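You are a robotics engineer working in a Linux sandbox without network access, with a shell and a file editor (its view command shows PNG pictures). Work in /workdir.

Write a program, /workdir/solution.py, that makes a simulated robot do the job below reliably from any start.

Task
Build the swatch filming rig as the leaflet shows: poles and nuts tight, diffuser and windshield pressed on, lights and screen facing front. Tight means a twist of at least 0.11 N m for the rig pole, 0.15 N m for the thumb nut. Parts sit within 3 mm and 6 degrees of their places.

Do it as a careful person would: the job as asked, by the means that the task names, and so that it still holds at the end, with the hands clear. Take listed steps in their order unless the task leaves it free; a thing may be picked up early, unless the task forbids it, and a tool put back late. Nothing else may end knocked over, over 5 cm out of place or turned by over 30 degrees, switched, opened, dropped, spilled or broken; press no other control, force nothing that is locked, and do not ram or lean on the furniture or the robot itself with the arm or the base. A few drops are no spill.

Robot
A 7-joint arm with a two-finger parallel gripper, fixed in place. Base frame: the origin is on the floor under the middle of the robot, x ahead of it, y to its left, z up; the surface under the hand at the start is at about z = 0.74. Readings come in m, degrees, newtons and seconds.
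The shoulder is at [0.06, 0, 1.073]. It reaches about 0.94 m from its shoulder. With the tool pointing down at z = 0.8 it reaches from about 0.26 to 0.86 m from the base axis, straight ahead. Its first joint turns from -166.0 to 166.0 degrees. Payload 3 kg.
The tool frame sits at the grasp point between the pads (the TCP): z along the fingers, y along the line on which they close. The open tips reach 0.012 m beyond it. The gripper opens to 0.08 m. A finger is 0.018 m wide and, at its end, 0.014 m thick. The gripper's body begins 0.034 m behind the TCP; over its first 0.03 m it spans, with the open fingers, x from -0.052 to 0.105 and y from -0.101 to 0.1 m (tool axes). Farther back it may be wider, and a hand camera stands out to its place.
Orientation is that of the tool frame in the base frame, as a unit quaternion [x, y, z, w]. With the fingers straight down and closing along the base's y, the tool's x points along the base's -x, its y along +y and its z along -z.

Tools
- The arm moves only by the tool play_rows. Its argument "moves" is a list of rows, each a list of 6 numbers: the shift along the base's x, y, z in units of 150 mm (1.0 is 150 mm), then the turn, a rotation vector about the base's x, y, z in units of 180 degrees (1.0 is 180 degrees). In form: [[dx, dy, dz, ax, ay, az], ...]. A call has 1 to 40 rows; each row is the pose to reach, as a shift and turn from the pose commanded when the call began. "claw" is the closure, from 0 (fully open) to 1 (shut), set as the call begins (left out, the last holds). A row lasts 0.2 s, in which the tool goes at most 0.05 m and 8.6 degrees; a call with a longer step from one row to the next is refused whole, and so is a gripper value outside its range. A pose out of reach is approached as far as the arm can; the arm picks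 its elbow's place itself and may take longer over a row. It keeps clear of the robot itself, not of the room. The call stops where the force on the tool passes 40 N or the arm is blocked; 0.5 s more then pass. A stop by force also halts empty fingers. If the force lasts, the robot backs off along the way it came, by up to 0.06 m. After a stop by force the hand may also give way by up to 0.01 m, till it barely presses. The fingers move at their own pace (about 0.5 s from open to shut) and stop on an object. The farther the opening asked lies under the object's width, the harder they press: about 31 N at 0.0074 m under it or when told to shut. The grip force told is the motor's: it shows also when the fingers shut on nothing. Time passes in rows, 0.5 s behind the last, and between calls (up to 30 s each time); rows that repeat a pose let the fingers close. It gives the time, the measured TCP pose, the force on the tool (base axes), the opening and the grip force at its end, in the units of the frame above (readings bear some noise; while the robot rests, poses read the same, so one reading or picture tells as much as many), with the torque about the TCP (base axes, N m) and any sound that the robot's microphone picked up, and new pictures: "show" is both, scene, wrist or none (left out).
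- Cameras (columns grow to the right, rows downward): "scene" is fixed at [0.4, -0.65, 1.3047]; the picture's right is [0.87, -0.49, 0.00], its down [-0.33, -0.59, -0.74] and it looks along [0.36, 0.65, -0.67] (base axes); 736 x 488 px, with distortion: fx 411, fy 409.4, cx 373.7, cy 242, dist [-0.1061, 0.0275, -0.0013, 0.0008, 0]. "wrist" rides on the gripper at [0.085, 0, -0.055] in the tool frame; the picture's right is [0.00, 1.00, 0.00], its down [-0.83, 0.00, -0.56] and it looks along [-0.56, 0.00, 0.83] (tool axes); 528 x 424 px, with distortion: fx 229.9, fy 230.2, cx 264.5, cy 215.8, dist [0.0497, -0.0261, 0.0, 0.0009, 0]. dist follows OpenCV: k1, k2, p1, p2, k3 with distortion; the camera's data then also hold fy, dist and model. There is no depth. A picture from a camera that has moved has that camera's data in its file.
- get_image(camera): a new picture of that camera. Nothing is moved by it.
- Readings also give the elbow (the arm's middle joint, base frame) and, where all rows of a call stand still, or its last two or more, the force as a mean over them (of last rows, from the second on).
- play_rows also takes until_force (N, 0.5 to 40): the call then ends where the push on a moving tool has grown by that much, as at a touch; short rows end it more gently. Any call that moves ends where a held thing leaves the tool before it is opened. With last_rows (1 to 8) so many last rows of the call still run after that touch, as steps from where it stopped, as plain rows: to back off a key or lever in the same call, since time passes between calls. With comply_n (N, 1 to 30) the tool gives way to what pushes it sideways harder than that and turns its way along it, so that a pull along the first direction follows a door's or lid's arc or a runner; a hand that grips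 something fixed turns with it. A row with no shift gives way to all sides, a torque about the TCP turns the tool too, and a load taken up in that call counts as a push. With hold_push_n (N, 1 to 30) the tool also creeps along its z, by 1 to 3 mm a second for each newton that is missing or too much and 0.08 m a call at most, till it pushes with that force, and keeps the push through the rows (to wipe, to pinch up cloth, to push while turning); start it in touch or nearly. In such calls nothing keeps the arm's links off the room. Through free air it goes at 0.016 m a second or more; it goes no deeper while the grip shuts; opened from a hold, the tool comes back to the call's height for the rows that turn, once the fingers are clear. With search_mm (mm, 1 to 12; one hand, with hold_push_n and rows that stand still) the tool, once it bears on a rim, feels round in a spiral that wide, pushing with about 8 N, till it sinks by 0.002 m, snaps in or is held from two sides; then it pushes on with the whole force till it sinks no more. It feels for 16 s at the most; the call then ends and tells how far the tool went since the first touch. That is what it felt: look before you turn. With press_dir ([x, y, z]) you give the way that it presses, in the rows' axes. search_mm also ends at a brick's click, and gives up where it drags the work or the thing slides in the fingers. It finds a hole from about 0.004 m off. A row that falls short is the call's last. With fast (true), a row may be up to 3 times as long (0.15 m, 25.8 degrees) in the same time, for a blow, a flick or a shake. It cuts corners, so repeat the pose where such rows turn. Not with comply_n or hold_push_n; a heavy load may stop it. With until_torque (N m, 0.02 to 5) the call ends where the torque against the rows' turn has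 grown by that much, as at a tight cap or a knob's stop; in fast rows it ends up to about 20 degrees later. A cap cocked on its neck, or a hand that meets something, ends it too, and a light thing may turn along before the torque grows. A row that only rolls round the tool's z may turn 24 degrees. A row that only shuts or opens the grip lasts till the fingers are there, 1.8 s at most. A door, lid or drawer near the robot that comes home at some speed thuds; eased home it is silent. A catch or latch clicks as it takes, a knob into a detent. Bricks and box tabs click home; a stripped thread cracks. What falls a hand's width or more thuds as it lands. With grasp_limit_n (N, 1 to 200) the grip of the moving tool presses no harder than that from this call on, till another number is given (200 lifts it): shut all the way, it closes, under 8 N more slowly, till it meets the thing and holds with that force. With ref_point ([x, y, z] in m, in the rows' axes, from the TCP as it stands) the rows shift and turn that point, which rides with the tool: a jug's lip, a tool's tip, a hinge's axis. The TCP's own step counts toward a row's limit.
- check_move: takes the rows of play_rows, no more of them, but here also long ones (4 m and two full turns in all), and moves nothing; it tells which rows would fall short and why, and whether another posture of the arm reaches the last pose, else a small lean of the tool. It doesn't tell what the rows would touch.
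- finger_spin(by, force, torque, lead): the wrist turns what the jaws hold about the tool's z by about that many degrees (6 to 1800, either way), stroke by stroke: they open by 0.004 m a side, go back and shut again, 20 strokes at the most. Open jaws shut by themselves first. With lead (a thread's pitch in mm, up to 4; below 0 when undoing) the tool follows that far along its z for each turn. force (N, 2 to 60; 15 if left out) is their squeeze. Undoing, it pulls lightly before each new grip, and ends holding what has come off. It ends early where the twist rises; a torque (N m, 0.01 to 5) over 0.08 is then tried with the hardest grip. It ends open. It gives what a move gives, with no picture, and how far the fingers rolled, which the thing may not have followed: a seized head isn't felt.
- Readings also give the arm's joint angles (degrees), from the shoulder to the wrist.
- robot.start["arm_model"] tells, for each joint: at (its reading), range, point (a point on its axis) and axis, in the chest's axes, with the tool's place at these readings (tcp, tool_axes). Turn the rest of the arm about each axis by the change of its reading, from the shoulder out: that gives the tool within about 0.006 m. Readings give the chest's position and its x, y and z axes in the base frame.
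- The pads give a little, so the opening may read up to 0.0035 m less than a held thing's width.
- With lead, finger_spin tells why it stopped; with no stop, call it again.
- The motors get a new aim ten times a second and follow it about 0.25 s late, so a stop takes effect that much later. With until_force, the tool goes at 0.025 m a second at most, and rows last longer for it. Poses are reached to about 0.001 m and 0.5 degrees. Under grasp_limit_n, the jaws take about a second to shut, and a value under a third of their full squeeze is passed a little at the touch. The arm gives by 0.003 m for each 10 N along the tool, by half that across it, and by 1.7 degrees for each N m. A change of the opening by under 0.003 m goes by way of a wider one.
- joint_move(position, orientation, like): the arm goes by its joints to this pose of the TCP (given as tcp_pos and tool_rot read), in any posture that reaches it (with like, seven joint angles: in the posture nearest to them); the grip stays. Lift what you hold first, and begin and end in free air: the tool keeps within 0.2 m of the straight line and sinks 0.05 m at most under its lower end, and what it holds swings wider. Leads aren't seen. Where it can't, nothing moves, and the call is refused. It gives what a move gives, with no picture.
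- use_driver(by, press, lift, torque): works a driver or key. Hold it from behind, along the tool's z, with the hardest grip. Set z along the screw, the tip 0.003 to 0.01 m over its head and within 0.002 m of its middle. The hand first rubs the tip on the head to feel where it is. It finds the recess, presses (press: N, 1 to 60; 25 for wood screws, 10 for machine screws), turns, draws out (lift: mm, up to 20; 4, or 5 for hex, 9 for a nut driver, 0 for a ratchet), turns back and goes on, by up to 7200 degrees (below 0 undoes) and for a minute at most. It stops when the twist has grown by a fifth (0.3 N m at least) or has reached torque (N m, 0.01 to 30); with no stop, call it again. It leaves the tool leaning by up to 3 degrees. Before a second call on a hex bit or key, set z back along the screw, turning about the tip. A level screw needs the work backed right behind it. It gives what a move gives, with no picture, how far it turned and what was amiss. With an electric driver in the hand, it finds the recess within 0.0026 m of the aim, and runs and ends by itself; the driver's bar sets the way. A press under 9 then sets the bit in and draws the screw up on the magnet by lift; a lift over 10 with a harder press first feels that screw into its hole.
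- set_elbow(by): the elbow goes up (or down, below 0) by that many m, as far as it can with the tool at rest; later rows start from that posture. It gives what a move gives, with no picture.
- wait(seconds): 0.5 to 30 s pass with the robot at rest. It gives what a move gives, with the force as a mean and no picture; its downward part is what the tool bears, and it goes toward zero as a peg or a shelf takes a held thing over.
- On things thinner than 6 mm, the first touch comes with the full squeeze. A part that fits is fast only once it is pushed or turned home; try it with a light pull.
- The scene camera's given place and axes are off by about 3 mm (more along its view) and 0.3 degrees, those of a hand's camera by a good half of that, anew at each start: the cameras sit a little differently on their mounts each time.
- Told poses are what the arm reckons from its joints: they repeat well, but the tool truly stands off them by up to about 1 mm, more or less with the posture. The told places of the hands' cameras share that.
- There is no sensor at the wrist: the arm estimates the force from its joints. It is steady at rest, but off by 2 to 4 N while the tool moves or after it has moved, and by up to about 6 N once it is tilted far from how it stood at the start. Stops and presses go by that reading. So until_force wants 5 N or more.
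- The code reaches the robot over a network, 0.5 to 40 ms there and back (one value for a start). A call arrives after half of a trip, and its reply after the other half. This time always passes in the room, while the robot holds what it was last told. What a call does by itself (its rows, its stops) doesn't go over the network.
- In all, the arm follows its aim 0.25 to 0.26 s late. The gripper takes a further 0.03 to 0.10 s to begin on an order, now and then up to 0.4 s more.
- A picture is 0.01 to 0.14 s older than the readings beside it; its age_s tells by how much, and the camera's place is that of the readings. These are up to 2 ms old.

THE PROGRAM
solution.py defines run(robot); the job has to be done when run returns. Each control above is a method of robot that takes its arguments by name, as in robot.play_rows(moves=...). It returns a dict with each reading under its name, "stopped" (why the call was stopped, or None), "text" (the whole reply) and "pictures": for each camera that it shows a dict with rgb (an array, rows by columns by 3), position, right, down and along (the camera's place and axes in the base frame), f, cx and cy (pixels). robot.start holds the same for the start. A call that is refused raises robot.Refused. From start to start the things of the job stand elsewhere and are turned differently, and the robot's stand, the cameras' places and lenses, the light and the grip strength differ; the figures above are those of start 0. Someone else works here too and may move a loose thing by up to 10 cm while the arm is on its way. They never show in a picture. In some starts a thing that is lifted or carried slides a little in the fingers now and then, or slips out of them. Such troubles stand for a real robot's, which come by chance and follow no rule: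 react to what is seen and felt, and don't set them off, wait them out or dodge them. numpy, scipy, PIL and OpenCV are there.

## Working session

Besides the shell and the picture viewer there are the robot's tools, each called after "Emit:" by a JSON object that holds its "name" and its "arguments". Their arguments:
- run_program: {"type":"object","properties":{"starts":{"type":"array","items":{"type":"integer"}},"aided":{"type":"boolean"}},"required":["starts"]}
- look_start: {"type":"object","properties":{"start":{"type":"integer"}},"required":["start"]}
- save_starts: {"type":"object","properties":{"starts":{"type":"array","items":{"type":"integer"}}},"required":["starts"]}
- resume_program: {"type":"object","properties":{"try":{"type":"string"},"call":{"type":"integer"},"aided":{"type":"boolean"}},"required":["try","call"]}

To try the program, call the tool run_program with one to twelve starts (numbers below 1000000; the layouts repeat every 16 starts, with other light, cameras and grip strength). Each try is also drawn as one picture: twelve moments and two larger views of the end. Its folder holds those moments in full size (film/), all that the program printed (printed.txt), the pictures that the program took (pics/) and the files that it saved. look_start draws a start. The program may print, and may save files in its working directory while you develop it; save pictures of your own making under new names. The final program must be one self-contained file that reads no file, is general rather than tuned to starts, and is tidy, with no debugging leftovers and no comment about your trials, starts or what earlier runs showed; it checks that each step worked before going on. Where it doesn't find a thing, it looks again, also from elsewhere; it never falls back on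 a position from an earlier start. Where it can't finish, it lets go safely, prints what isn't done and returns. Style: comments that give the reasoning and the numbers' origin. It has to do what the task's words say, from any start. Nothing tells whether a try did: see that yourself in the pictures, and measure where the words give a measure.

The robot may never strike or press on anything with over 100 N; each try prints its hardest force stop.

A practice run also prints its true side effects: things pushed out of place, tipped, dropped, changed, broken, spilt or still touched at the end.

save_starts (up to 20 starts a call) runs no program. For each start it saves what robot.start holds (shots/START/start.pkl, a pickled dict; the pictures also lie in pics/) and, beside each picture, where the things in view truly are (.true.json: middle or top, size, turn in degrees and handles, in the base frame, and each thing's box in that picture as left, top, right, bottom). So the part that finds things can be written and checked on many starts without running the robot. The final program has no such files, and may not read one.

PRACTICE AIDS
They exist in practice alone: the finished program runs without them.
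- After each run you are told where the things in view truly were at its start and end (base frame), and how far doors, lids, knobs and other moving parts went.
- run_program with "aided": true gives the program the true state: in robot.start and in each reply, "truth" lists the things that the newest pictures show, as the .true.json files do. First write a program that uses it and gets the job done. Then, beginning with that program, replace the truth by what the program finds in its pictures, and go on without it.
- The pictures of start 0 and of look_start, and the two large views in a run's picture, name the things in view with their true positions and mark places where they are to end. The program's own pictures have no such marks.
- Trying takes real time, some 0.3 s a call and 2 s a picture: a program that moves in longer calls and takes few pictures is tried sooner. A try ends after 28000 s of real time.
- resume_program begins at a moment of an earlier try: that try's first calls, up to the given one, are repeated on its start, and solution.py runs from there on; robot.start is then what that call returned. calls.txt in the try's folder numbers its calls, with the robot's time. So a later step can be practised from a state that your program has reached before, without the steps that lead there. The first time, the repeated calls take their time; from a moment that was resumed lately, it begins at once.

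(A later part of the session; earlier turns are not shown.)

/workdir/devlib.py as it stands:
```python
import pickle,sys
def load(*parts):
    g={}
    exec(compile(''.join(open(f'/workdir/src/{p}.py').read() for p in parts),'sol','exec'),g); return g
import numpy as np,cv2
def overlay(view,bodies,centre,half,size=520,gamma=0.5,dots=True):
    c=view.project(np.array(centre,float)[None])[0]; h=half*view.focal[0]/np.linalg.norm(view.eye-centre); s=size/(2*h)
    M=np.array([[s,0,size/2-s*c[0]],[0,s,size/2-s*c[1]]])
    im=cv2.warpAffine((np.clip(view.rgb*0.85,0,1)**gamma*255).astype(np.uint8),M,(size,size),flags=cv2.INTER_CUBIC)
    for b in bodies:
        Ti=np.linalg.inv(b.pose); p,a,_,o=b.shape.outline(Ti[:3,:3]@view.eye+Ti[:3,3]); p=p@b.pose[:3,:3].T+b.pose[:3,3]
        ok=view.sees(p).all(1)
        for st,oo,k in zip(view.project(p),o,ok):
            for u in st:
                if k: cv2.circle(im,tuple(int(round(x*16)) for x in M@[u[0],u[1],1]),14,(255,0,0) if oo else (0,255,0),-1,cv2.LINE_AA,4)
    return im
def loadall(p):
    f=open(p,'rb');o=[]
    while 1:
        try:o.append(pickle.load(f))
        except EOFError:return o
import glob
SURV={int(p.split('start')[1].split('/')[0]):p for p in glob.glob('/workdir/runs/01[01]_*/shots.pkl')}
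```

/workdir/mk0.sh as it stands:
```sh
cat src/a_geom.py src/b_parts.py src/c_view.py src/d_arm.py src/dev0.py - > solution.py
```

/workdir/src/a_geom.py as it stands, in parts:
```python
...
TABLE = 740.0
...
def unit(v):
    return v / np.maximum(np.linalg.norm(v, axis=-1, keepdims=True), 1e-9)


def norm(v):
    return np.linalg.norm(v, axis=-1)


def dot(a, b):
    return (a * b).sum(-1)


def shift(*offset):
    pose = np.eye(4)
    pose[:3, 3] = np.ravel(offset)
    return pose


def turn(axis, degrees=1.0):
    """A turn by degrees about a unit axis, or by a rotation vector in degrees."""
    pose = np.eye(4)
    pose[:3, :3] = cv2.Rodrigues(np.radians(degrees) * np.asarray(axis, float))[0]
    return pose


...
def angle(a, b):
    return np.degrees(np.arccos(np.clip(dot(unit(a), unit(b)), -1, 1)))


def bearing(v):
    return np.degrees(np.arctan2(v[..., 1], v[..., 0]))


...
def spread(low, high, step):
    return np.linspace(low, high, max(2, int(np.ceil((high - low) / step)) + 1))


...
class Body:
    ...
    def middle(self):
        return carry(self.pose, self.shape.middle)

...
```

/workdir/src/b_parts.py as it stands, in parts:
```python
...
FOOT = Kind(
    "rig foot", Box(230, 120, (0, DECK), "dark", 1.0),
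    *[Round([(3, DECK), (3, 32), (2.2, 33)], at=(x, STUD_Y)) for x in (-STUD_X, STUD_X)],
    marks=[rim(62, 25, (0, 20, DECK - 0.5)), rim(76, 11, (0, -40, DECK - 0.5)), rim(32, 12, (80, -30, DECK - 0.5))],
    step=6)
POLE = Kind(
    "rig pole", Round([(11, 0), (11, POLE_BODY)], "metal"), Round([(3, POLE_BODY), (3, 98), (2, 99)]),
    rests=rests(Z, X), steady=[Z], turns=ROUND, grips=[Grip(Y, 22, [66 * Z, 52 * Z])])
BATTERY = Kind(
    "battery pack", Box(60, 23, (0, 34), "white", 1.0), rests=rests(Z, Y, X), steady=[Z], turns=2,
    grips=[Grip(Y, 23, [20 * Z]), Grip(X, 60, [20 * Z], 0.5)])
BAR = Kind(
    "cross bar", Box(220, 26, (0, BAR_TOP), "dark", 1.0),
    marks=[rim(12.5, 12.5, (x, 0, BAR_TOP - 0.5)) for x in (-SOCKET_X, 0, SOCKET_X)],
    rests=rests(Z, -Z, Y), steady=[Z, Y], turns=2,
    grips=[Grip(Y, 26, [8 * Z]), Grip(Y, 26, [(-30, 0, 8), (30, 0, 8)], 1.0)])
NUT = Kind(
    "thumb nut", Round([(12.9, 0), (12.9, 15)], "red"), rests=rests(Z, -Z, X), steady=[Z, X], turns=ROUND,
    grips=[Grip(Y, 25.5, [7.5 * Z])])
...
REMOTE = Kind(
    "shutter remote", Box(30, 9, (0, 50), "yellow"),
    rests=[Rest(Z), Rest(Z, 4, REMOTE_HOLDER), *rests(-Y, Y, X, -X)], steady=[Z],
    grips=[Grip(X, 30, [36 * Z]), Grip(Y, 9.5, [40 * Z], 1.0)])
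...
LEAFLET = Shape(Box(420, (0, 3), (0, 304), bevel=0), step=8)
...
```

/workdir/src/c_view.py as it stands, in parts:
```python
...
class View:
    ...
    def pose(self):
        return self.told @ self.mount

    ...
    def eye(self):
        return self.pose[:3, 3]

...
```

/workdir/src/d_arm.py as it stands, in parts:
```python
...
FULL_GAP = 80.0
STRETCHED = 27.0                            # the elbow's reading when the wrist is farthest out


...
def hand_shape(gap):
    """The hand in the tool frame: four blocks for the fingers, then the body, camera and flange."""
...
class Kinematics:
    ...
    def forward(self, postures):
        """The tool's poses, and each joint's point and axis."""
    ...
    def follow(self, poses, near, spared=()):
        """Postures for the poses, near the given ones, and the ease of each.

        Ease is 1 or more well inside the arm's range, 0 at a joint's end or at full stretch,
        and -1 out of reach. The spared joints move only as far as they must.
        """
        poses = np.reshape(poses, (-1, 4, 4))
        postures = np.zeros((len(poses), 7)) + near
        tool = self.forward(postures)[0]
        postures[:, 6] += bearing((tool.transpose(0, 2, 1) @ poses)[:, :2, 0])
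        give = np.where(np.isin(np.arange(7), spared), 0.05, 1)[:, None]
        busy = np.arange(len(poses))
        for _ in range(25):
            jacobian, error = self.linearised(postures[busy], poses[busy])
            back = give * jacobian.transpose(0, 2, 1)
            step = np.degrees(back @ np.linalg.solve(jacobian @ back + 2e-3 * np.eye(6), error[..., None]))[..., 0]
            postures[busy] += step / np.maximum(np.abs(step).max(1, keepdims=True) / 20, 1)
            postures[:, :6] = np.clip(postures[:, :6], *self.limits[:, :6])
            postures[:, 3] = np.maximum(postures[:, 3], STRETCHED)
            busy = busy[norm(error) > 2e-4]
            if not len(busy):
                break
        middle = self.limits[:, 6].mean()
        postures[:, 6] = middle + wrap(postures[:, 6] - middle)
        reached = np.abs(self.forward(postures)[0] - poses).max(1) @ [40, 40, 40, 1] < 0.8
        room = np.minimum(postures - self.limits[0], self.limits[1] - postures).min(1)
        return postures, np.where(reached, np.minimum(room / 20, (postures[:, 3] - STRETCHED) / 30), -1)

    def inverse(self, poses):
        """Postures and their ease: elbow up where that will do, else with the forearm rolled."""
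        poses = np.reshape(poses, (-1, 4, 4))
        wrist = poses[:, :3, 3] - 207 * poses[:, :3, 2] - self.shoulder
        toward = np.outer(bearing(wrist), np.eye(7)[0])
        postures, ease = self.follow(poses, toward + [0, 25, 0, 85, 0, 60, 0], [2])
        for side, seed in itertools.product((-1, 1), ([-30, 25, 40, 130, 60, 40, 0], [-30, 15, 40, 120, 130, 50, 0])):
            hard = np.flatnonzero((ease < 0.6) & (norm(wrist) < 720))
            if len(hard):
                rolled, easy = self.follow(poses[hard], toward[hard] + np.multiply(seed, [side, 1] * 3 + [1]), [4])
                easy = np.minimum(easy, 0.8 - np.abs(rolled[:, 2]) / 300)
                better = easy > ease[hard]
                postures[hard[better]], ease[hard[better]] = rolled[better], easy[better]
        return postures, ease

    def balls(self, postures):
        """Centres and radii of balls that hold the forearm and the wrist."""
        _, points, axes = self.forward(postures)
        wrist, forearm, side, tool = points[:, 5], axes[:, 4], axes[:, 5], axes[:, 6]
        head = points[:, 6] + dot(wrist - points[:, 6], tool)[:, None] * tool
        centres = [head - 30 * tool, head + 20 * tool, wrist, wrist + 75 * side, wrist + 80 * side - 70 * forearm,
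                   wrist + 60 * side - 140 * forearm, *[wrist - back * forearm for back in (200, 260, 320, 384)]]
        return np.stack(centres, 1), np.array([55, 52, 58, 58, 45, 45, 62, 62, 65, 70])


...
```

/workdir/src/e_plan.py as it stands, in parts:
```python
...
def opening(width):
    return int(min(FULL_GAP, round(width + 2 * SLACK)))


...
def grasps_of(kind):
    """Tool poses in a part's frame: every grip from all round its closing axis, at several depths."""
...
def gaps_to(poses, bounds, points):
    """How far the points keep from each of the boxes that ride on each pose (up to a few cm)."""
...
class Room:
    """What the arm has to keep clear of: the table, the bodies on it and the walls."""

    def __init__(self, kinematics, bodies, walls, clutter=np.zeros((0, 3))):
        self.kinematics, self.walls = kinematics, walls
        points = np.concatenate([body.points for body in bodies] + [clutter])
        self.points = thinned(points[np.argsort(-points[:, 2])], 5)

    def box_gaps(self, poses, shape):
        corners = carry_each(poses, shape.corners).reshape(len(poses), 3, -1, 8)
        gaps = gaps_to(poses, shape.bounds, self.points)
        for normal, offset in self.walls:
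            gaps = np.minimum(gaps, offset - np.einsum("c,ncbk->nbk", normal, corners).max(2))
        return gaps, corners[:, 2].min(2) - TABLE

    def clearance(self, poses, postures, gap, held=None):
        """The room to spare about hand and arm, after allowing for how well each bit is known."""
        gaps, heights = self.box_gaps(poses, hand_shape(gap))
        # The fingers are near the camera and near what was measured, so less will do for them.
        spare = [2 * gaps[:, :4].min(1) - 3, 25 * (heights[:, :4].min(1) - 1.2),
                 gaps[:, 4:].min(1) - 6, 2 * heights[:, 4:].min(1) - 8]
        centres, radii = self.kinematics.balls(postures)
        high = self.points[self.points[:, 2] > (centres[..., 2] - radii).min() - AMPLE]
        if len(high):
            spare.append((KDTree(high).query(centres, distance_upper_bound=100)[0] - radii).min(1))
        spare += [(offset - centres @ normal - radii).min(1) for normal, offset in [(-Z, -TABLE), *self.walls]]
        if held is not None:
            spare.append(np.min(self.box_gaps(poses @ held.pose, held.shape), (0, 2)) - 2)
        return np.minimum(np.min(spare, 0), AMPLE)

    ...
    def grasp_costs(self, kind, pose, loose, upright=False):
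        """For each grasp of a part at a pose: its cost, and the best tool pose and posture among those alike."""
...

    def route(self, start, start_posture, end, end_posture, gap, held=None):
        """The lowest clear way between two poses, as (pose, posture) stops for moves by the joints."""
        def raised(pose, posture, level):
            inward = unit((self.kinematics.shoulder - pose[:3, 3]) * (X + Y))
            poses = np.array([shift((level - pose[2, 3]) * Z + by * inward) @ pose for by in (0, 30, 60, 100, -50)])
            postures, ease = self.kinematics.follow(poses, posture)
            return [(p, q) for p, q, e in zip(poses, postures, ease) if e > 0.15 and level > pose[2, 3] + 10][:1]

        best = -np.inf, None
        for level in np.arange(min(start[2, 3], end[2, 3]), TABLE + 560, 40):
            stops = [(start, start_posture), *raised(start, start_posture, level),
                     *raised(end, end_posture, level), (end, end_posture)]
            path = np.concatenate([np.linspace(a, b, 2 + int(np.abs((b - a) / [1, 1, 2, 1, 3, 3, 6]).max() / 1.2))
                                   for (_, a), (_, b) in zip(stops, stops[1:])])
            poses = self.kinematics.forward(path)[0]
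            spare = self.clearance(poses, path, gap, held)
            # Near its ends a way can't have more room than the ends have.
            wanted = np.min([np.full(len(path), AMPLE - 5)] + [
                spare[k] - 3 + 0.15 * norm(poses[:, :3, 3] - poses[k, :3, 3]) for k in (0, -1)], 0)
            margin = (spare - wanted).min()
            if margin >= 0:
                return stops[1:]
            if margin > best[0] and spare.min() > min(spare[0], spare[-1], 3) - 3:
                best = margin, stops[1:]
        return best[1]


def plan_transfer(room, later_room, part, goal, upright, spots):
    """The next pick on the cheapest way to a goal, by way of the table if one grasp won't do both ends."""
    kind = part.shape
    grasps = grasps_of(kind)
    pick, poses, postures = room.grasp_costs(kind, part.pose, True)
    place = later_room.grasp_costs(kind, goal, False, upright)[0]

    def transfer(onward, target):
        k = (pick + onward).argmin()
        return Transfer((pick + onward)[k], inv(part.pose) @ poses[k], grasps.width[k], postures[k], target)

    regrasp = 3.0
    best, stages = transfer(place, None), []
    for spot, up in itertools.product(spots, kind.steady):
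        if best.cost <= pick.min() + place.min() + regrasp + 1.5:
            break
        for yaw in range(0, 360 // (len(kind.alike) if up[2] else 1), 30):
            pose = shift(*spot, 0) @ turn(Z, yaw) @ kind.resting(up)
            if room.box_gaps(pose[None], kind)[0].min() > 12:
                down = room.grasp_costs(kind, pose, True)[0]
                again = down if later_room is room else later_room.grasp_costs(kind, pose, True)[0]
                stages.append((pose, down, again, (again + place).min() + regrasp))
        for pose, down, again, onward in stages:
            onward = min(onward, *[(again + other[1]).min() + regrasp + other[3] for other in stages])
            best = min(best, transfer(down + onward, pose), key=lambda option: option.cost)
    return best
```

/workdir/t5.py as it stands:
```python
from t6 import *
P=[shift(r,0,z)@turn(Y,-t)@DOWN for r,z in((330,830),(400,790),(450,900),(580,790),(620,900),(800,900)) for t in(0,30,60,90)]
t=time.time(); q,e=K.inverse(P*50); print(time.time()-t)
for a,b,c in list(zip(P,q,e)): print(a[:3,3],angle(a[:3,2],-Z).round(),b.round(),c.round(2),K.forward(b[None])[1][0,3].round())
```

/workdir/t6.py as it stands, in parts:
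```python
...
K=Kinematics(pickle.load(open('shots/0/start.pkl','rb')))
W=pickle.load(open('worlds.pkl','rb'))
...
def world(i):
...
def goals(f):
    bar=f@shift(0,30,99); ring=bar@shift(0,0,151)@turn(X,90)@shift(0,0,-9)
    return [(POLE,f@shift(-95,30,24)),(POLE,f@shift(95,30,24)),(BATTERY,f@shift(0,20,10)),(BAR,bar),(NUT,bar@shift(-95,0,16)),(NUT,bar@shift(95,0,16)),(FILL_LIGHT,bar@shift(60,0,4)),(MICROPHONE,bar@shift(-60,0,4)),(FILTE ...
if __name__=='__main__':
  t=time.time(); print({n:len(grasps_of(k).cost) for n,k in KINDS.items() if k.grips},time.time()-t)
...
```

```bash
cd /workdir && python3 - <<'E'
s=open('src/d_arm.py').read()
a=s.index('    def inverse('); b=s.index('    def balls')
s=s[:a]+'''    def every_posture(self, poses):
        """All postures for each pose, by steps of the last joint; NaN where there is none."""
        x, y, ahead, tcp = (poses[:, None, :3, k] for k in range(4))
        roll = np.radians(np.repeat(spread(*self.limits[:, 6], 7), 2))[:, None]
        side = np.cos(roll) * y + np.sin(roll) * x
        out = np.cross(ahead, side)
        span = tcp - WRIST_BACK * ahead - WRIST_ASIDE * out - self.shoulder
        upper, lower = np.hypot([UPPER_ARM, FOREARM], ELBOW_ASIDE)
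        with np.errstate(invalid="ignore"):
            elbow = np.radians(STRETCHED) + np.arccos((dot(span, span) - upper ** 2 - lower ** 2) / (2 * upper * lower))
            along = FOREARM + UPPER_ARM * np.cos(elbow) + ELBOW_ASIDE * np.sin(elbow)
            pitch = np.arctan2(dot(span, out), dot(span, ahead)) + np.resize([-1, 1], len(roll)) * np.arccos(
                along / np.hypot(dot(span, out), dot(span, ahead)))
        forearm = np.cos(pitch)[..., None] * ahead + np.sin(pitch)[..., None] * out
        under = unit(along[..., None] * forearm - span)
        hinge = np.cross(forearm, under)
        up = np.cos(elbow)[..., None] * forearm - np.sin(elbow)[..., None] * under
        lean = np.cross(Z, up)
        lean = unit(lean) * np.sign(dot(lean, hinge))[..., None]

        def about(axis, a, b):
            return np.arctan2(dot(axis, np.cross(a, b)), dot(a, b))

        return np.degrees(np.stack(np.broadcast_arrays(
            about(Z, Y, lean), about(lean, Z, up), about(up, lean, hinge), elbow, about(forearm, hinge, side),
            pitch, roll[:, 0]), -1))

    def ease(self, postures):
        """1 or more well inside the arm's range, 0 at a joint's end or at full stretch."""
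        room = np.minimum(postures - self.limits[0], self.limits[1] - postures) / [20, 15, 20, 10, 15, 15, 15]
        return np.nan_to_num(np.minimum(room.min(-1), (postures[..., 3] - STRETCHED) / 30), nan=-1)

    def inverse(self, poses):
        """Postures and their ease: elbow straight up where that will do, else swung aside."""
        poses = np.reshape(poses, (-1, 4, 4))
        toward = bearing(poses[:, :3, 3] - WRIST_BACK * poses[:, :3, 2] - self.shoulder)
        postures, ease = self.follow(poses, np.outer(toward, np.eye(7)[0]) + [0, 25, 0, 85, 0, 60, 0], spared=2)
        hard = np.flatnonzero(ease < 0.6)
        others = self.every_posture(poses[hard])
        aside = np.abs(np.sin(np.radians(others[..., 1])) * np.sin(np.radians(others[..., 2])))
        easy = np.minimum(self.ease(others), 0.9) * np.nan_to_num(1 - 0.7 * aside ** 2 - np.abs(others[..., 4]) / 1000)
        for k, options, rated in zip(hard, others, easy):
            if rated.max() > max(ease[k], 0):
                postures[k], ease[k] = options[rated.argmax()], rated.max()
        return postures, ease

'''+s[b:]
s=s.replace('''        room = np.minimum(postures - self.limits[0], self.limits[1] - postures).min(1)
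        return postures, np.where(reached, np.minimum(room / 20, (postures[:, 3] - STRETCHED) / 30), -1)
''','''        return postures, np.where(reached, self.ease(postures), -1)
''')
s=s.replace('''"""Postures for the poses, near the given ones, and the ease of each.

        Ease is 1 or more well inside the arm's range, 0 at a joint's end or at full stretch,
        and -1 out of reach. The spared joints move only as far as they must.
        """''','''"""Postures for the poses near the given ones, with their ease; a spared joint moves little."""''')
s=s.replace('''STRETCHED = 27.0                            # the elbow's reading when the wrist is farthest out
''','''# The links' lengths, read off arm_model, and the elbow's angle when the wrist is farthest out.
UPPER_ARM, FOREARM, ELBOW_ASIDE, WRIST_ASIDE, WRIST_BACK = 316.0, 384.0, 82.5, 88.0, 207.0
STRETCHED = 26.8
''')
open('src/d_arm.py','w').write(s)
E
cat >> t5.py <<'E'
ok=e>0; print(np.abs(K.forward(q[ok])[0]-np.array(P*50)[ok]).max())
E
python3 t5.py
```

```text
0.22110390663146973
[330.   0. 830.] 0.0 [ -38.   15.   46.  150.  151.  -22. -146.] 0.58 [ 203.  -37. 1364.]
[330.   0. 830.] 30.0 [ -59.  -19.   79.  171.  157.   17. -132.] 0.23 [  85.  116. 1377.]
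[330.   0. 830.] 60.0 [ -0.  36.   0. 174.  -0. -33.  -0.] -1.0 [ 311.   -1. 1282.]
[330.   0. 830.] 90.0 [ 157.   82.  -26.  174.  -84.   25. -125.] 0.03 [-222.  162. 1045.]
[400.   0. 790.] 0.0 [  0.   9.   0. 165.   0.   6.  -0.] 0.89 [ 193.   -0. 1371.]
[400.   0. 790.] 30.0 [  84.   31.  -63.  159.  150.   26. -118.] 0.63 [ 155.  188. 1323.]
[400.   0. 790.] 60.0 [-119.   78.   47.  166.  162.   46.   91.] 0.08 [ -43. -310. 1083.]
[400.   0. 790.] 90.0 [  81.   62.  -27.  164. -122.   90. -132.] 0.69 [ 148.  302. 1159.]
[450.   0. 900.] 0.0 [ -0.  -8.  -0. 158.   0.  30.  -0.] 1.61 [  97.   -0. 1398.]
[450.   0. 900.] 30.0 [ -57.   -7.   70.  153.  133.   -1. -118.] 0.77 [ 119.   51. 1390.]
[450.   0. 900.] 60.0 [ -0.  16.  -0. 174.  -0. -33.  -0.] -1.0 [ 227.   -0. 1354.]
[450.   0. 900.] 90.0 [ 124.   87.  -53.  167. -134.   46. -104.] 0.29 [ -65.  299. 1038.]
[580.   0. 790.] 0.0 [ -0.  26.   0. 132.   0.  22.  -0.] 3.52 [ 271.   -0. 1322.]
[580.   0. 790.] 30.0 [  19.   30.  -12.  123.  149.    3. -139.] 0.76 [ 283.   56. 1305.]
[580.   0. 790.] 60.0 [ -0.  42.   0. 152.  -0. -33.  -0.] -1.0 [ 334.   -0. 1251.]
[580.   0. 790.] 90.0 [  67.   63.  -44.  143. -147.   79. -139.] 0.52 [ 234.  262. 1162.]
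[620.   0. 900.] 0.0 [ -0.  16.   0. 125.   0.  39.  -0.] 3.28 [ 226.   -0. 1354.]
[620.   0. 900.] 30.0 [ -0.  14.   0. 143.  -0.  -8.  -0.] 1.69 [ 218.   -0. 1359.]
[620.   0. 900.] 60.0 [ -85.   60.   75.  139. -159.   40.  105.] 0.12 [ 166. -276. 1213.]
[620.   0. 900.] 90.0 [  91.   86.  -68.  142. -152.   54. -111.] 0.21 [ 130.  319. 1066.]
[800.   0. 900.] 0.0 [-0. 45.  0. 77.  0. 58. -0.] 1.66 [ 342.   -0. 1239.]
[800.   0. 900.] 30.0 [ -0.  36.   0. 105.   0.   9.  -0.] 2.59 [ 313.   -0. 1280.]
[800.   0. 900.] 60.0 [  44.   51.  -47.   98.  152.   20. -118.] 0.52 [ 305.  151. 1228.]
[800.   0. 900.] 90.0 [-67.  92.  74. 106. 157.  42. 112.] 0.09 [ 258. -258. 1039.]
0.5560806643286469
```

```bash
cd /workdir && python3 - <<'E'
s=open('src/e_plan.py').read()
s=s.replace('''    def __init__(self, kinematics, bodies, walls, clutter=np.zeros((0, 3))):
        self.kinematics, self.walls = kinematics, walls
''','''    def __init__(self, kinematics, bodies, borders, clutter=np.zeros((0, 3))):
        # Any border of the table is taken for a wall, unless the robot stands beyond it.
        self.kinematics, self.borders = kinematics, borders
        self.walls = [(normal, offset) for normal, offset in borders if offset > 0]
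''')
s=s.replace('''        # The fingers are near the camera and near what was measured, so less will do for them.
        spare = [2 * gaps[:, :4].min(1) - 3, 25 * (heights[:, :4].min(1) - 1.2),
                 gaps[:, 4:].min(1) - 6, 2 * heights[:, 4:].min(1) - 8]
''','''        # The fingers are near what was measured, so less will do for them, and least under their tips.
        beside = gaps_to(shift(8 * Z) @ poses, hand_shape(gap).bounds[:4], self.points)
        spare = [3 * beside.min(1) - 4, 25 * (np.minimum(gaps, heights)[:, :4].min(1) - 1.2),
                 gaps[:, 4:].min(1) - 6, 2.5 * heights[:, 4:].min(1) - 10]
''')
s=s.replace('''    def route(''','''    def free_spots(self, radius, count=3):
        """Roomy places on the table at a handy distance, the best first."""
        spots = np.mgrid[-200:900:20, -900:900:20].reshape(2, -1).T.astype(float)
        distance = norm(spots - self.kinematics.shoulder[:2])
        free, open_above = (KDTree(points[:, :2]).query(spots)[0]
                            for points in (self.points, self.points[self.points[:, 2] > TABLE + 40]))
        inside = np.min([offset - spots @ normal[:2] for normal, offset in self.borders], 0)
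        worth = np.minimum(free, radius + 40) + np.minimum(open_above, 190) / 2 - np.abs(distance - 560) / 3
        worth[(inside < radius + 25) | (free < 0.6 * radius + 15) | (free > 200) | (distance < 360)] = -np.inf
        chosen = []
        while len(chosen) < count and np.isfinite(worth.max()):
            chosen.append(spots[worth.argmax()])
            worth[norm(spots - chosen[-1]) < 110] = -np.inf
        return chosen

    def route(''')
s=s.replace('def plan_transfer(room, later_room, part, goal, upright, spots):','def plan_transfer(room, later_room, part, goal, upright):')
s=s.replace('itertools.product(spots, kind.steady)','itertools.product(room.free_spots(kind.radius), kind.steady)')
open('src/e_plan.py','w').write(s)
s=open('t6.py').read()
s=s[:s.index("if __name__")]
s=s.replace("(POLE,f@shift(-95,30,24)),(POLE,f@shift(95,30,24)),(BATTERY,f@shift(0,20,10))","(BATTERY,f@shift(0,20,10)),(POLE,f@shift(-95,30,24)),(POLE,f@shift(95,30,24))")
s+='''
W[1].append(dict(name='leaflet',centre=[.90,-.06,.873],yaw=-90)); W[4].append(dict(name='leaflet',centre=[.75,.62,.873],yaw=-45))
def borders(B):
    L=[b for b in B if b.shape is LEAFLET][0].pose; x=L[:3,0]; y=np.cross(Z,x)
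    left=max(dot(b.middle,-x) for b in B)+110
    return [(-y,-(dot(L[:3,3],y)-510)),(y,dot(L[:3,3],y)+205),(-x,left)]
def nm(k): return k.name.split()[-1][:4] if k.name.split()[-1] not in('light','ring') else k.name[:4]
if __name__=='__main__':
  for i in map(int,sys.argv[2:]):
    B=world(i); f=[b for b in B if b.shape is FOOT][0].pose; done=[]; bo=borders(B)
    out=f'L{i}: '
    G=goals(f)
    if 'swap' in sys.argv[1]: G[-2:]=G[-1],G[-2]
    for k,g in G:
        p=[b for b in B if b.shape is k and b not in done][0]; t=time.time()
        R=Room(K,[b for b in B if b is not p],bo)
        while nm(k) in sys.argv[1] or 'all' in sys.argv[1]:
            tr=plan_transfer(R,R,p,g,k in(POLE,NUT))
            a=R.grasp_costs(k,p.pose,True)[0].min() if tr.cost>4 else 0; c=R.grasp_costs(k,g,False,k in(POLE,NUT))[0].min() if tr.cost>4 else 0
            out+=f"{nm(k)} {tr.cost:.1f}/{angle((p.pose@tr.grasp)[:3,2],-Z):.0f}°/w{tr.width:.0f}"+(f"[{a:.1f}+{c:.1f}]" if tr.cost>4 else '')+f" {time.time()-t:.0f}s"
            if tr.target is None: out+='; '; break
            p.pose=tr.target; out+=f' -> {p.middle[:2].round()} '
        p.pose=g; done.append(p)
    print(out,flush=True)
'''
open('t6.py','w').write(s)
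E
cat > p6.sh <<'E'
export OMP_NUM_THREADS=1 OPENBLAS_NUM_THREADS=1
python3 t6.py $1 0 1 2 3 4 5 6 > o1.txt 2>&1 & python3 t6.py $1 7 8 9 10 12 13 14 > o2.txt 2>&1; wait; cat o1.txt o2.txt
E
sh p6.sh all
```

```text
L0: pack 0.2/15°/w23 1s; pole 0.0/0°/w22 5s; pole 0.3/0°/w22 5s; bar 1.2/22°/w26 1s; nut 1.6/0°/w26 1s; nut 1.2/0°/w26 1s; fill 0.0/8°/w46 0s; micr 0.0/0°/w21 7s; filt 0.6/0°/w3 1s; wind 0.0/0°/w28 8s; ring 3.1/15°/w22 1s; diff 3.5/15°/w18 1s; remo 5.3/23°/w30[0.2+1.0] 6s -> [ 520. -320.] remo 2.0/60°/w30 7s; phon 1.8/60°/w74 1s; 
L1: pack 3.6/38°/w23 1s; pole 0.0/0°/w22 6s; pole 0.1/0°/w22 5s; bar inf/180°/w26[inf+0.0] 1s; nut 0.7/0°/w26 2s; nut 1.6/0°/w26 1s; fill 3.2/0°/w46 1s; micr 0.0/0°/w21 5s; filt 2.0/7°/w3 1s; wind 1.2/22°/w28 5s; ring 4.7/23°/w22[0.6+1.3] 1s; diff 3.5/15°/w18 1s; remo inf/180°/w30[inf+1.0] 1s; phon 1.9/38°/w74 1s; 
L2: pack 0.2/0°/w23 1s; pole 0.0/0°/w22 5s; pole 0.0/0°/w22 4s; bar 1.9/22°/w26 1s; nut 0.8/0°/w26 1s; nut 0.7/0°/w26 1s; fill 0.0/0°/w46 0s; micr 0.2/0°/w21 4s; filt 2.5/22°/w3 1s; wind 0.0/0°/w28 5s; ring 3.8/15°/w22 0s; diff 4.5/23°/w18[1.2+2.3] 2s; remo 3.5/52°/w30 1s; phon 2.0/52°/w74 1s; 
L3: pack 0.5/7°/w60 1s; pole inf/142°/w22[0.1+inf] 8s; pole 0.0/0°/w22 6s; bar 1.3/7°/w26 1s; nut 6.1/0°/w26[1.2+2.5] 2s; nut 0.7/0°/w26 1s; fill 0.0/0°/w46 0s; micr 4.7/7°/w21[3.9+0.1] 8s; filt 1.9/7°/w3 1s; wind 0.1/8°/w28 6s; ring 3.6/15°/w22 0s; diff 4.1/15°/w18[0.2+2.6] 2s; remo 6.9/38°/w10[0.9+1.0] 12s -> [ 520. -320.] remo 2.2/38°/w30 12s; phon 1.8/60°/w74 1s; 
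L4: pack 0.0/0°/w23 1s; pole 0.0/0°/w22 5s; pole 0.3/0°/w22 2s; bar 1.5/7°/w26 0s; nut 1.8/0°/w26 1s; nut 6.5/7°/w26[2.4+0.1] 3s -> [320. 500.] nut 0.7/0°/w26 4s; fill 0.0/0°/w46 0s; micr 0.7/23°/w21 4s; filt 2.1/7°/w3 1s; wind 0.1/7°/w28 5s; ring 3.6/15°/w22 0s; diff 4.1/15°/w18[0.2+2.6] 2s; remo 5.1/0°/w30[0.0+1.0] 4s -> [400. 440.] remo 2.0/60°/w30 4s; phon 3.1/30°/w74 0s; 
L5: pack 0.0/0°/w23 1s; pole 0.0/0°/w22 5s; pole 0.5/0°/w22 3s; bar 2.2/7°/w26 0s; nut 0.9/0°/w26 1s; nut 0.7/0°/w26 1s; fill 0.3/7°/w46 0s; micr 0.1/0°/w21 4s; filt 1.5/15°/w3 1s; wind 0.0/0°/w28 5s; ring 3.7/23°/w22 1s; diff 4.1/15°/w18[0.2+2.6] 2s; remo 11.3/52°/w10[4.8+1.1] 9s -> [600. 140.] remo 2.2/38°/w30 9s; phon 1.8/60°/w74 1s; 
L6: pack 0.3/15°/w23 1s; pole 0.0/0°/w22 4s; pole 0.0/0°/w22 5s; bar inf/180°/w26[inf+0.0] 1s; nut 1.5/0°/w26 1s; nut 7.8/23°/w26[3.4+0.1] 2s -> [520. 320.] nut 0.7/0°/w26 3s; fill 0.0/0°/w46 0s; micr 0.0/0°/w21 4s; filt 2.0/0°/w3 1s; wind 0.0/0°/w28 5s; ring 6.2/0°/w22[0.1+1.3] 12s -> [ 460. -400.] ring 3.1/38°/w22 13s; diff 4.5/23°/w18[0.2+2.2] 1s; remo 4.9/52°/w30[0.0+1.2] 1s; phon 1.9/30°/w74 0s; 
L7: pack 0.0/0°/w23 1s; pole 0.0/0°/w22 4s; pole 0.0/0°/w22 5s; bar 2.6/22°/w26 1s; nut 8.0/38°/w26[3.6+0.1] 3s -> [620.  20.] nut 0.7/0°/w26 4s; nut 2.6/0°/w26 1s; fill 0.2/0°/w46 0s; micr 6.8/38°/w21[0.1+0.0] 36s; filt 0.9/7°/w3 1s; wind 0.0/0°/w28 7s; ring 3.6/15°/w22 1s; diff 4.1/15°/w18[0.3+2.5] 2s; remo inf/180°/w30[inf+1.1] 1s; phon 1.8/60°/w74 1s; 
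L8: pack 0.0/0°/w23 1s; pole 0.1/0°/w22 5s; pole 0.0/0°/w22 6s; bar 4.5/8°/w26[3.7+0.0] 1s; nut 1.4/0°/w26 1s; nut 1.4/0°/w26 1s; fill 0.2/0°/w46 0s; micr 0.0/0°/w21 5s; filt 0.7/0°/w3 1s; wind 0.0/0°/w28 6s; ring 4.2/23°/w22[0.6+1.3] 1s; diff 4.2/23°/w18[0.2+2.3] 2s; remo inf/180°/w30[inf+1.0] 1s; phon 1.9/30°/w74 1s; 
L9: pack 0.0/0°/w23 1s; pole 0.0/0°/w22 5s; pole 0.0/0°/w22 6s; bar inf/180°/w26[inf+0.0] 1s; nut 0.7/0°/w26 1s; nut 5.2/38°/w26[0.7+0.1] 5s -> [320. 500.] nut 0.7/0°/w26 7s; fill 1.7/45°/w46 0s; micr 0.0/0°/w21 5s; filt 2.1/8°/w3 1s; wind 0.1/7°/w28 4s; ring 7.2/0°/w22[0.6+1.3] 13s -> [600. 100.] ring 3.1/38°/w22 14s; diff 4.2/23°/w18[0.2+2.2] 2s; remo 2.2/30°/w30 1s; phon 4.0/45°/w74[1.9+1.0] 1s; 
L10: pack 0.5/7°/w23 1s; pole 0.0/0°/w22 5s; pole 0.0/0°/w22 4s; bar 2.4/15°/w26 1s; nut 1.1/0°/w26 1s; nut 0.8/0°/w26 1s; fill 0.0/0°/w46 0s; micr 0.4/7°/w21 4s; filt 3.6/7°/w38 1s; wind 0.0/0°/w28 5s; ring 6.4/0°/w22[0.1+1.3] 11s -> [200. 540.] ring 3.3/45°/w22 11s; diff 11.0/0°/w18[0.2+2.2] 2s -> [620.  40.] diff 7.6/45°/w18[0.2+2.2] 5s; remo 7.4/45°/w10[1.3+1.3] 8s -> [620.  40.] remo 2.1/30°/w30 9s; phon 1.9/30°/w74 0s; 
L12: pack 1.5/0°/w60 1s; pole 0.4/0°/w22 3s; pole 0.0/0°/w22 4s; bar 3.2/15°/w26 1s; nut 0.7/0°/w26 1s; nut 1.1/0°/w26 1s; fill 0.0/0°/w46 0s; micr 0.0/0°/w21 4s; filt 3.6/0°/w3 1s; wind 0.1/0°/w28 4s; ring 4.8/30°/w22[0.0+1.3] 0s; diff 4.3/22°/w18[0.2+2.5] 1s; remo inf/180°/w30[inf+1.0] 1s; phon 1.9/38°/w74 0s; 
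L13: pack 0.0/0°/w23 1s; pole 0.0/0°/w22 4s; pole 0.3/0°/w22 4s; bar 3.6/0°/w26 1s; nut 0.7/0°/w26 1s; nut 3.2/0°/w26 1s; fill 0.4/7°/w46 0s; micr 0.2/15°/w21 4s; filt 2.1/15°/w3 1s; wind 0.0/0°/w28 5s; ring 3.6/15°/w22 0s; diff 3.6/15°/w18 1s; remo 7.2/0°/w10[1.7+1.0] 9s -> [ 440. -420.] remo 2.0/60°/w30 9s; phon 1.8/60°/w74 1s; 
L14: pack 0.1/0°/w23 1s; pole 0.0/0°/w22 4s; pole 0.0/0°/w22 4s; bar inf/180°/w26[inf+0.0] 1s; nut 1.8/0°/w26 1s; nut 0.8/0°/w26 1s; fill 0.6/30°/w46 0s; micr 0.0/0°/w21 4s; filt 1.6/15°/w3 1s; wind 0.0/0°/w28 5s; ring 3.4/23°/w22 0s; diff 4.3/22°/w18[0.2+2.5] 1s; remo inf/180°/w30[inf+1.8] 1s; phon 2.4/38°/w74 1s; 
```

```bash
cd /workdir && cat src/e_plan.py | sed -n 55,200p; sh p6.sh swap,remo,phon
```

```text
            if len(near):
                excess = np.abs(carry_each(back, near) - middle[:, None]) - half[:, None]
                gaps[first:first + 24, k] = excess.max(1).min(1)
    return gaps


def thinned(points, step):
    return points[np.unique((points // step).astype(int), axis=0, return_index=True)[1]]


class Room:
    """What the arm has to keep clear of: the table, the bodies on it and the walls."""

    def __init__(self, kinematics, bodies, borders, clutter=np.zeros((0, 3))):
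        # Any border of the table is taken for a wall, unless the robot stands beyond it.
        self.kinematics, self.borders = kinematics, borders
        self.walls = [(normal, offset) for normal, offset in borders if offset > 0]
        points = np.concatenate([body.points for body in bodies] + [clutter])
        self.points = thinned(points[np.argsort(-points[:, 2])], 5)

    def box_gaps(self, poses, shape):
        corners = carry_each(poses, shape.corners).reshape(len(poses), 3, -1, 8)
        gaps = gaps_to(poses, shape.bounds, self.points)
        for normal, offset in self.walls:
            gaps = np.minimum(gaps, offset - np.einsum("c,ncbk->nbk", normal, corners).max(2))
        return gaps, corners[:, 2].min(2) - TABLE

    def clearance(self, poses, postures, gap, held=None):
        """The room to spare about hand and arm, after allowing for how well each bit is known."""
        gaps, heights = self.box_gaps(poses, hand_shape(gap))
        # The fingers are near what was measured, so less will do for them, and least under their tips.
        beside = gaps_to(shift(8 * Z) @ poses, hand_shape(gap).bounds[:4], self.points)
        spare = [3 * beside.min(1) - 4, 25 * (np.minimum(gaps, heights)[:, :4].min(1) - 1.2),
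                 gaps[:, 4:].min(1) - 6, 2.5 * heights[:, 4:].min(1) - 10]
        centres, radii = self.kinematics.balls(postures)
        high = self.points[self.points[:, 2] > (centres[..., 2] - radii).min() - AMPLE]
        if len(high):
            spare.append((KDTree(high).query(centres, distance_upper_bound=100)[0] - radii).min(1))
        spare += [(offset - centres @ normal - radii).min(1) for normal, offset in [(-Z, -TABLE), *self.walls]]
        if held is not None:
            spare.append(np.min(self.box_gaps(poses @ held.pose, held.shape), (0, 2)) - 2)
        return np.minimum(np.min(spare, 0), AMPLE)

    def costs(self, poses, gap):
        """How awkward it is to open or shut the fingers at each pose, and the postures for it."""
        costs, postures = np.full(len(poses), np.inf), np.zeros((len(poses), 7))
        tilt = angle(poses[:, :3, 2], -Z)
        lowest = (poses[:, 2, :3] @ hand_shape(gap).corners.T).min(1) + poses[:, 2, 3]
        left = np.flatnonzero((tilt < 76) & (lowest > TABLE + 1.2))
        if len(left):
            postures[left], ease = self.kinematics.inverse(poses[left])
            left, ease = left[ease > 0.2], ease[ease > 0.2]
        spare = np.full(len(left), AMPLE)
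        for back, up in ((0, 0), (BACK_OFF, 0), (BACK_OFF, 50)):
            if len(left):
                there = shift(up * Z) @ poses[left] @ shift(-back * Z)
                near, easy = self.kinematics.follow(there, postures[left])
                ease, spare = np.minimum(ease, easy), np.minimum(spare, self.clearance(there, near, gap))
                keep = (ease > 0.2) & (spare > 0)
                left, ease, spare = left[keep], ease[keep], spare[keep]
        if len(left):
            camera_low = np.maximum(-poses[left, 2, 0], 0)
            costs[left] = (4 * (1 - np.minimum(ease, 1)) ** 2 + 4 * (1 - spare / AMPLE) ** 3
                           + 0.5 * (tilt[left] / 45) ** 2 + camera_low)
        return costs, postures

    def grasp_costs(self, kind, pose, loose, upright=False):
        """For each grasp of a part at a pose: its cost, and the best tool pose and posture among those alike."""
        grasps = grasps_of(kind)
        poses = pose @ kind.alike[:, None] @ grasps.poses
        costs, postures = np.full(poses.shape[:2], np.inf), np.zeros(poses.shape[:2] + (7,))
        usable = np.abs(poses[..., 2, 1]) < 0.05 if loose else np.ones(poses.shape[:2], bool)
        if upright:
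            usable &= (poses[..., 2, 2] < -0.999) & (norm(grasps.poses[:, :2, 3]) < 0.1)
        for width in set(grasps.width):
            chosen = usable & (grasps.width == width)
            costs[chosen], postures[chosen] = self.costs(poses[chosen], opening(width))
        best = costs.argmin(0), np.arange(costs.shape[1])
        return costs[best] + grasps.cost / 2, poses[best], postures[best]

    def free_spots(self, radius, count=3):
        """Roomy places on the table at a handy distance, the best first."""
        spots = np.mgrid[-200:900:20, -900:900:20].reshape(2, -1).T.astype(float)
        distance = norm(spots - self.kinematics.shoulder[:2])
        free, open_above = (KDTree(points[:, :2]).query(spots)[0]
                            for points in (self.points, self.points[self.points[:, 2] > TABLE + 40]))
        inside = np.min([offset - spots @ normal[:2] for normal, offset in self.borders], 0)
        worth = np.minimum(free, radius + 40) + np.minimum(open_above, 190) / 2 - np.abs(distance - 560) / 3
        worth[(inside < radius + 25) | (free < 0.6 * radius + 15) | (free > 200) | (distance < 360)] = -np.inf
        chosen = []
        while len(chosen) < count and np.isfinite(worth.max()):
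            chosen.append(spots[worth.argmax()])
            worth[norm(spots - chosen[-1]) < 110] = -np.inf
        return chosen

    def route(self, start, start_posture, end, end_posture, gap, held=None):
        """The lowest clear way between two poses, as (pose, posture) stops for moves by the joints."""
        def raised(pose, posture, level):
            inward = unit((self.kinematics.shoulder - pose[:3, 3]) * (X + Y))
            poses = np.array([shift((level - pose[2, 3]) * Z + by * inward) @ pose for by in (0, 30, 60, 100, -50)])
            postures, ease = self.kinematics.follow(poses, posture)
            return [(p, q) for p, q, e in zip(poses, postures, ease) if e > 0.15 and level > pose[2, 3] + 10][:1]

        best = -np.inf, None
        for level in np.arange(min(start[2, 3], end[2, 3]), TABLE + 560, 40):
            stops = [(start, start_posture), *raised(start, start_posture, level),
                     *raised(end, end_posture, level), (end, end_posture)]
            path = np.concatenate([np.linspace(a, b, 2 + int(np.abs((b - a) / [1, 1, 2, 1, 3, 3, 6]).max() / 1.2))
                                   for (_, a), (_, b) in zip(stops, stops[1:])])
            poses = self.kinematics.forward(path)[0]
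            spare = self.clearance(poses, path, gap, held)
            # Near its ends a way can't have more room than the ends have.
            wanted = np.min([np.full(len(path), AMPLE - 5)] + [
                spare[k] - 3 + 0.15 * norm(poses[:, :3, 3] - poses[k, :3, 3]) for k in (0, -1)], 0)
            margin = (spare - wanted).min()
            if margin >= 0:
                return stops[1:]
            if margin > best[0] and spare.min() > min(spare[0], spare[-1], 3) - 3:
                best = margin, stops[1:]
        return best[1]


def plan_transfer(room, later_room, part, goal, upright):
    """The next pick on the cheapest way to a goal, by way of the table if one grasp won't do both ends."""
    kind = part.shape
    grasps = grasps_of(kind)
    pick, poses, postures = room.grasp_costs(kind, part.pose, True)
    place = later_room.grasp_costs(kind, goal, False, upright)[0]

    def transfer(onward, target):
        k = (pick + onward).argmin()
        return Transfer((pick + onward)[k], inv(part.pose) @ poses[k], grasps.width[k], postures[k], target)

    regrasp = 3.0
    best, stages = transfer(place, None), []
    for spot, up in itertools.product(room.free_spots(kind.radius), kind.steady):
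        if best.cost <= pick.min() + place.min() + regrasp + 1.5:
            break
        for yaw in range(0, 360 // (len(kind.alike) if up[2] else 1), 30):
            pose = shift(*spot, 0) @ turn(Z, yaw) @ kind.resting(up)
            if room.box_gaps(pose[None], kind)[0].min() > 12:
                down = room.grasp_costs(kind, pose, True)[0]
                again = down if later_room is room else later_room.grasp_costs(kind, pose, True)[0]
                stages.append((pose, down, again, (again + place).min() + regrasp))
        for pose, down, again, onward in stages:
            onward = min(onward, *[(again + other[1]).min() + regrasp + other[3] for other in stages])
L0: phon 1.8/60°/w74 1s; remo inf/180°/w30[0.2+inf] 1s; 
L1: phon 1.9/38°/w74 1s; remo inf/180°/w30[inf+inf] 1s; 
L2: phon 2.0/52°/w74 1s; remo inf/180°/w30[0.0+inf] 1s; 
L3: phon 1.8/60°/w74 1s; remo 9.7/30°/w30[0.4+3.8] 9s -> [600. 140.] remo 6.1/60°/w10[0.0+3.8] 10s; 
L4: phon 3.1/30°/w74 1s; remo 9.4/0°/w30[0.0+4.0] 11s -> [400. 440.] remo 6.3/60°/w10[0.0+4.0] 12s; 
L5: phon 1.8/60°/w74 1s; remo inf/180°/w30[0.7+inf] 1s; 
L6: phon 1.9/30°/w74 0s; remo inf/180°/w30[0.0+inf] 1s; 
L7: phon 1.8/60°/w74 1s; remo inf/180°/w30[0.9+inf] 1s; 
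L8: phon 1.9/30°/w74 1s; remo inf/180°/w30[0.8+inf] 1s; 
L9: phon 4.0/45°/w74[1.9+1.0] 1s; remo inf/180°/w30[0.0+inf] 1s; 
L10: phon 1.9/30°/w74 0s; remo 10.9/30°/w30[1.2+4.0] 9s -> [620.  40.] remo 6.3/60°/w10[0.0+4.0] 10s; 
L12: phon 1.9/38°/w74 0s; remo inf/180°/w30[2.8+inf] 1s; 
L13: phon 1.8/60°/w74 1s; remo inf/180°/w30[1.7+inf] 1s; 
L14: phon 2.4/38°/w74 1s; remo 10.3/38°/w30[0.6+4.0] 9s -> [620.  60.] remo 6.3/60°/w10[0.0+4.0] 10s; 
```

```bash
cd /workdir && cat > t7.py <<'E'
from t6 import *
def probe(i,kind,stage,rolls=(0,),yaws=(0,)):
    B=world(i); f=[b for b in B if b.shape is FOOT][0].pose; done=[]; bo=borders(B)
    for k,g in goals(f)[:stage]:
        p=[b for b in B if b.shape is k and b not in done][0]; p.pose=g; done.append(p)
    p=[b for b in B if b.shape is kind and b not in done][0]; R=Room(K,[b for b in B if b is not p],bo); G=grasps_of(kind)
    res=[]
    for w in set(G.width):
      for ro in rolls:
       for ya in yaws:
        P=p.pose@G.poses[G.width==w]@turn(X,ro)@turn(Z,ya); P=P[(np.abs((p.pose@G.poses[G.width==w])[:,2,1])<.05)&(P[:,2,2]<-.3)]
        g,h=R.box_gaps(P,hand_shape(opening(w))); ok=(h[:,:4].min(1)>1.2)&(h[:,4:].min(1)>4); P=P[ok]; g=g[ok]
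        if not len(P): continue
        q,e=K.inverse(P); ok=e>.2; P,q,e,g=P[ok],q[ok],e[ok],g[ok]
        if not len(P): continue
        c,r=K.balls(q); g=np.hstack([g,KDTree(R.points).query(c)[0]-r]); k=g.min(1).argmax()
        res.append((g[k].min(),f'w{w} roll{ro} yaw{ya} clear {g[k].min():.0f} by {g[k].argmin()} tilt {angle(P[k,:3,2],-Z):.0f} ease {e[k]:.1f}'))
    print(i,kind.name,stage,[r[1] for r in sorted(res)[::-1][:2]])
if __name__=='__main__':
  for i in(1,5,7,8,12,14):
    for st in(0,10,12): probe(i,REMOTE,st)
    probe(i,REMOTE,12,(-15,0,15),(-20,0,20))
  for i in(1,6,8,9,13,14):
    for st in(0,3): probe(i,BAR,st)
E
python3 t7.py
```

```text
1 shutter remote 0 ['w30.0 roll0 yaw0 clear 10 by 5 tilt 30 ease 0.9', 'w9.5 roll0 yaw0 clear -7 by 7 tilt 30 ease 0.4']
1 shutter remote 10 ['w30.0 roll0 yaw0 clear 10 by 5 tilt 15 ease 1.9', 'w9.5 roll0 yaw0 clear -7 by 7 tilt 30 ease 0.4']
1 shutter remote 12 ['w30.0 roll0 yaw0 clear -6 by 9 tilt 52 ease 0.8', 'w9.5 roll0 yaw0 clear -7 by 7 tilt 30 ease 0.4']
1 shutter remote 12 ['w30.0 roll-15 yaw-20 clear 12 by 6 tilt 15 ease 1.0', 'w9.5 roll15 yaw-20 clear 1 by 4 tilt 27 ease 1.6']
5 shutter remote 0 ['w9.5 roll0 yaw0 clear 7 by 4 tilt 52 ease 1.2']
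5 shutter remote 10 ['w9.5 roll0 yaw0 clear 7 by 4 tilt 52 ease 1.2']
5 shutter remote 12 ['w9.5 roll0 yaw0 clear 7 by 4 tilt 52 ease 1.2']
5 shutter remote 12 ['w9.5 roll15 yaw-20 clear 26 by 4 tilt 40 ease 1.3', 'w9.5 roll-15 yaw-20 clear 22 by 7 tilt 33 ease 1.2']
7 shutter remote 0 ['w9.5 roll0 yaw0 clear -14 by 5 tilt 22 ease 0.2']
7 shutter remote 10 ['w9.5 roll0 yaw0 clear -14 by 5 tilt 22 ease 0.2']
7 shutter remote 12 ['w9.5 roll0 yaw0 clear -13 by 5 tilt 22 ease 0.2']
7 shutter remote 12 ['w30.0 roll-15 yaw20 clear 27 by 6 tilt 40 ease 0.2', 'w30.0 roll15 yaw0 clear 21 by 4 tilt 40 ease 0.2']
8 shutter remote 0 ['w9.5 roll0 yaw0 clear -5 by 5 tilt 60 ease 1.1', 'w30.0 roll0 yaw0 clear -19 by 7 tilt 30 ease 0.6']
8 shutter remote 10 ['w9.5 roll0 yaw0 clear -5 by 5 tilt 60 ease 1.1', 'w30.0 roll0 yaw0 clear -19 by 7 tilt 30 ease 0.6']
8 shutter remote 12 ['w9.5 roll0 yaw0 clear -5 by 5 tilt 60 ease 1.1', 'w30.0 roll0 yaw0 clear -19 by 7 tilt 30 ease 0.6']
8 shutter remote 12 ['w9.5 roll0 yaw20 clear -0 by 4 tilt 52 ease 1.1', 'w9.5 roll0 yaw-20 clear -4 by 5 tilt 22 ease 0.2']
12 shutter remote 0 ['w9.5 roll0 yaw0 clear 11 by 3 tilt 30 ease 1.2', 'w30.0 roll0 yaw0 clear -3 by 9 tilt 38 ease 0.2']
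12 shutter remote 10 ['w9.5 roll0 yaw0 clear 5 by 7 tilt 15 ease 0.6', 'w30.0 roll0 yaw0 clear -4 by 9 tilt 38 ease 0.2']
12 shutter remote 12 ['w9.5 roll0 yaw0 clear 2 by 13 tilt 15 ease 0.6', 'w30.0 roll0 yaw0 clear -3 by 9 tilt 38 ease 0.3']
12 shutter remote 12 ['w9.5 roll-15 yaw0 clear 15 by 13 tilt 21 ease 1.0', 'w30.0 roll15 yaw0 clear 14 by 1 tilt 27 ease 1.1']
14 shutter remote 0 ['w30.0 roll0 yaw0 clear -17 by 5 tilt 52 ease 0.7']
14 shutter remote 10 ['w30.0 roll0 yaw0 clear -14 by 5 tilt 60 ease 1.0']
14 shutter remote 12 ['w30.0 roll0 yaw0 clear -12 by 5 tilt 60 ease 1.0']
14 shutter remote 12 ['w30.0 roll15 yaw-20 clear 4 by 4 tilt 47 ease 0.9', 'w30.0 roll-15 yaw-20 clear -2 by 4 tilt 40 ease 0.6']
1 cross bar 0 ['w26 roll0 yaw0 clear 4 by 4 tilt 8 ease 2.0']
1 cross bar 3 ['w26 roll0 yaw0 clear 4 by 4 tilt 8 ease 2.0']
6 cross bar 0 ['w26 roll0 yaw0 clear 6 by 4 tilt 0 ease 2.1']
6 cross bar 3 ['w26 roll0 yaw0 clear 6 by 4 tilt 0 ease 2.1']
8 cross bar 0 ['w26 roll0 yaw0 clear 10 by 4 tilt 15 ease 2.4']
8 cross bar 3 ['w26 roll0 yaw0 clear 10 by 4 tilt 15 ease 2.4']
9 cross bar 0 ['w26 roll0 yaw0 clear -1 by 4 tilt 0 ease 1.3']
9 cross bar 3 ['w26 roll0 yaw0 clear -1 by 4 tilt 0 ease 1.3']
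13 cross bar 0 ['w26 roll0 yaw0 clear 7 by 2 tilt 7 ease 2.0']
13 cross bar 3 ['w26 roll0 yaw0 clear 7 by 2 tilt 0 ease 2.1']
14 cross bar 0 ['w26 roll0 yaw0 clear -9 by 5 tilt 7 ease 1.3']
14 cross bar 3 ['w26 roll0 yaw0 clear -9 by 5 tilt 7 ease 1.3']
```

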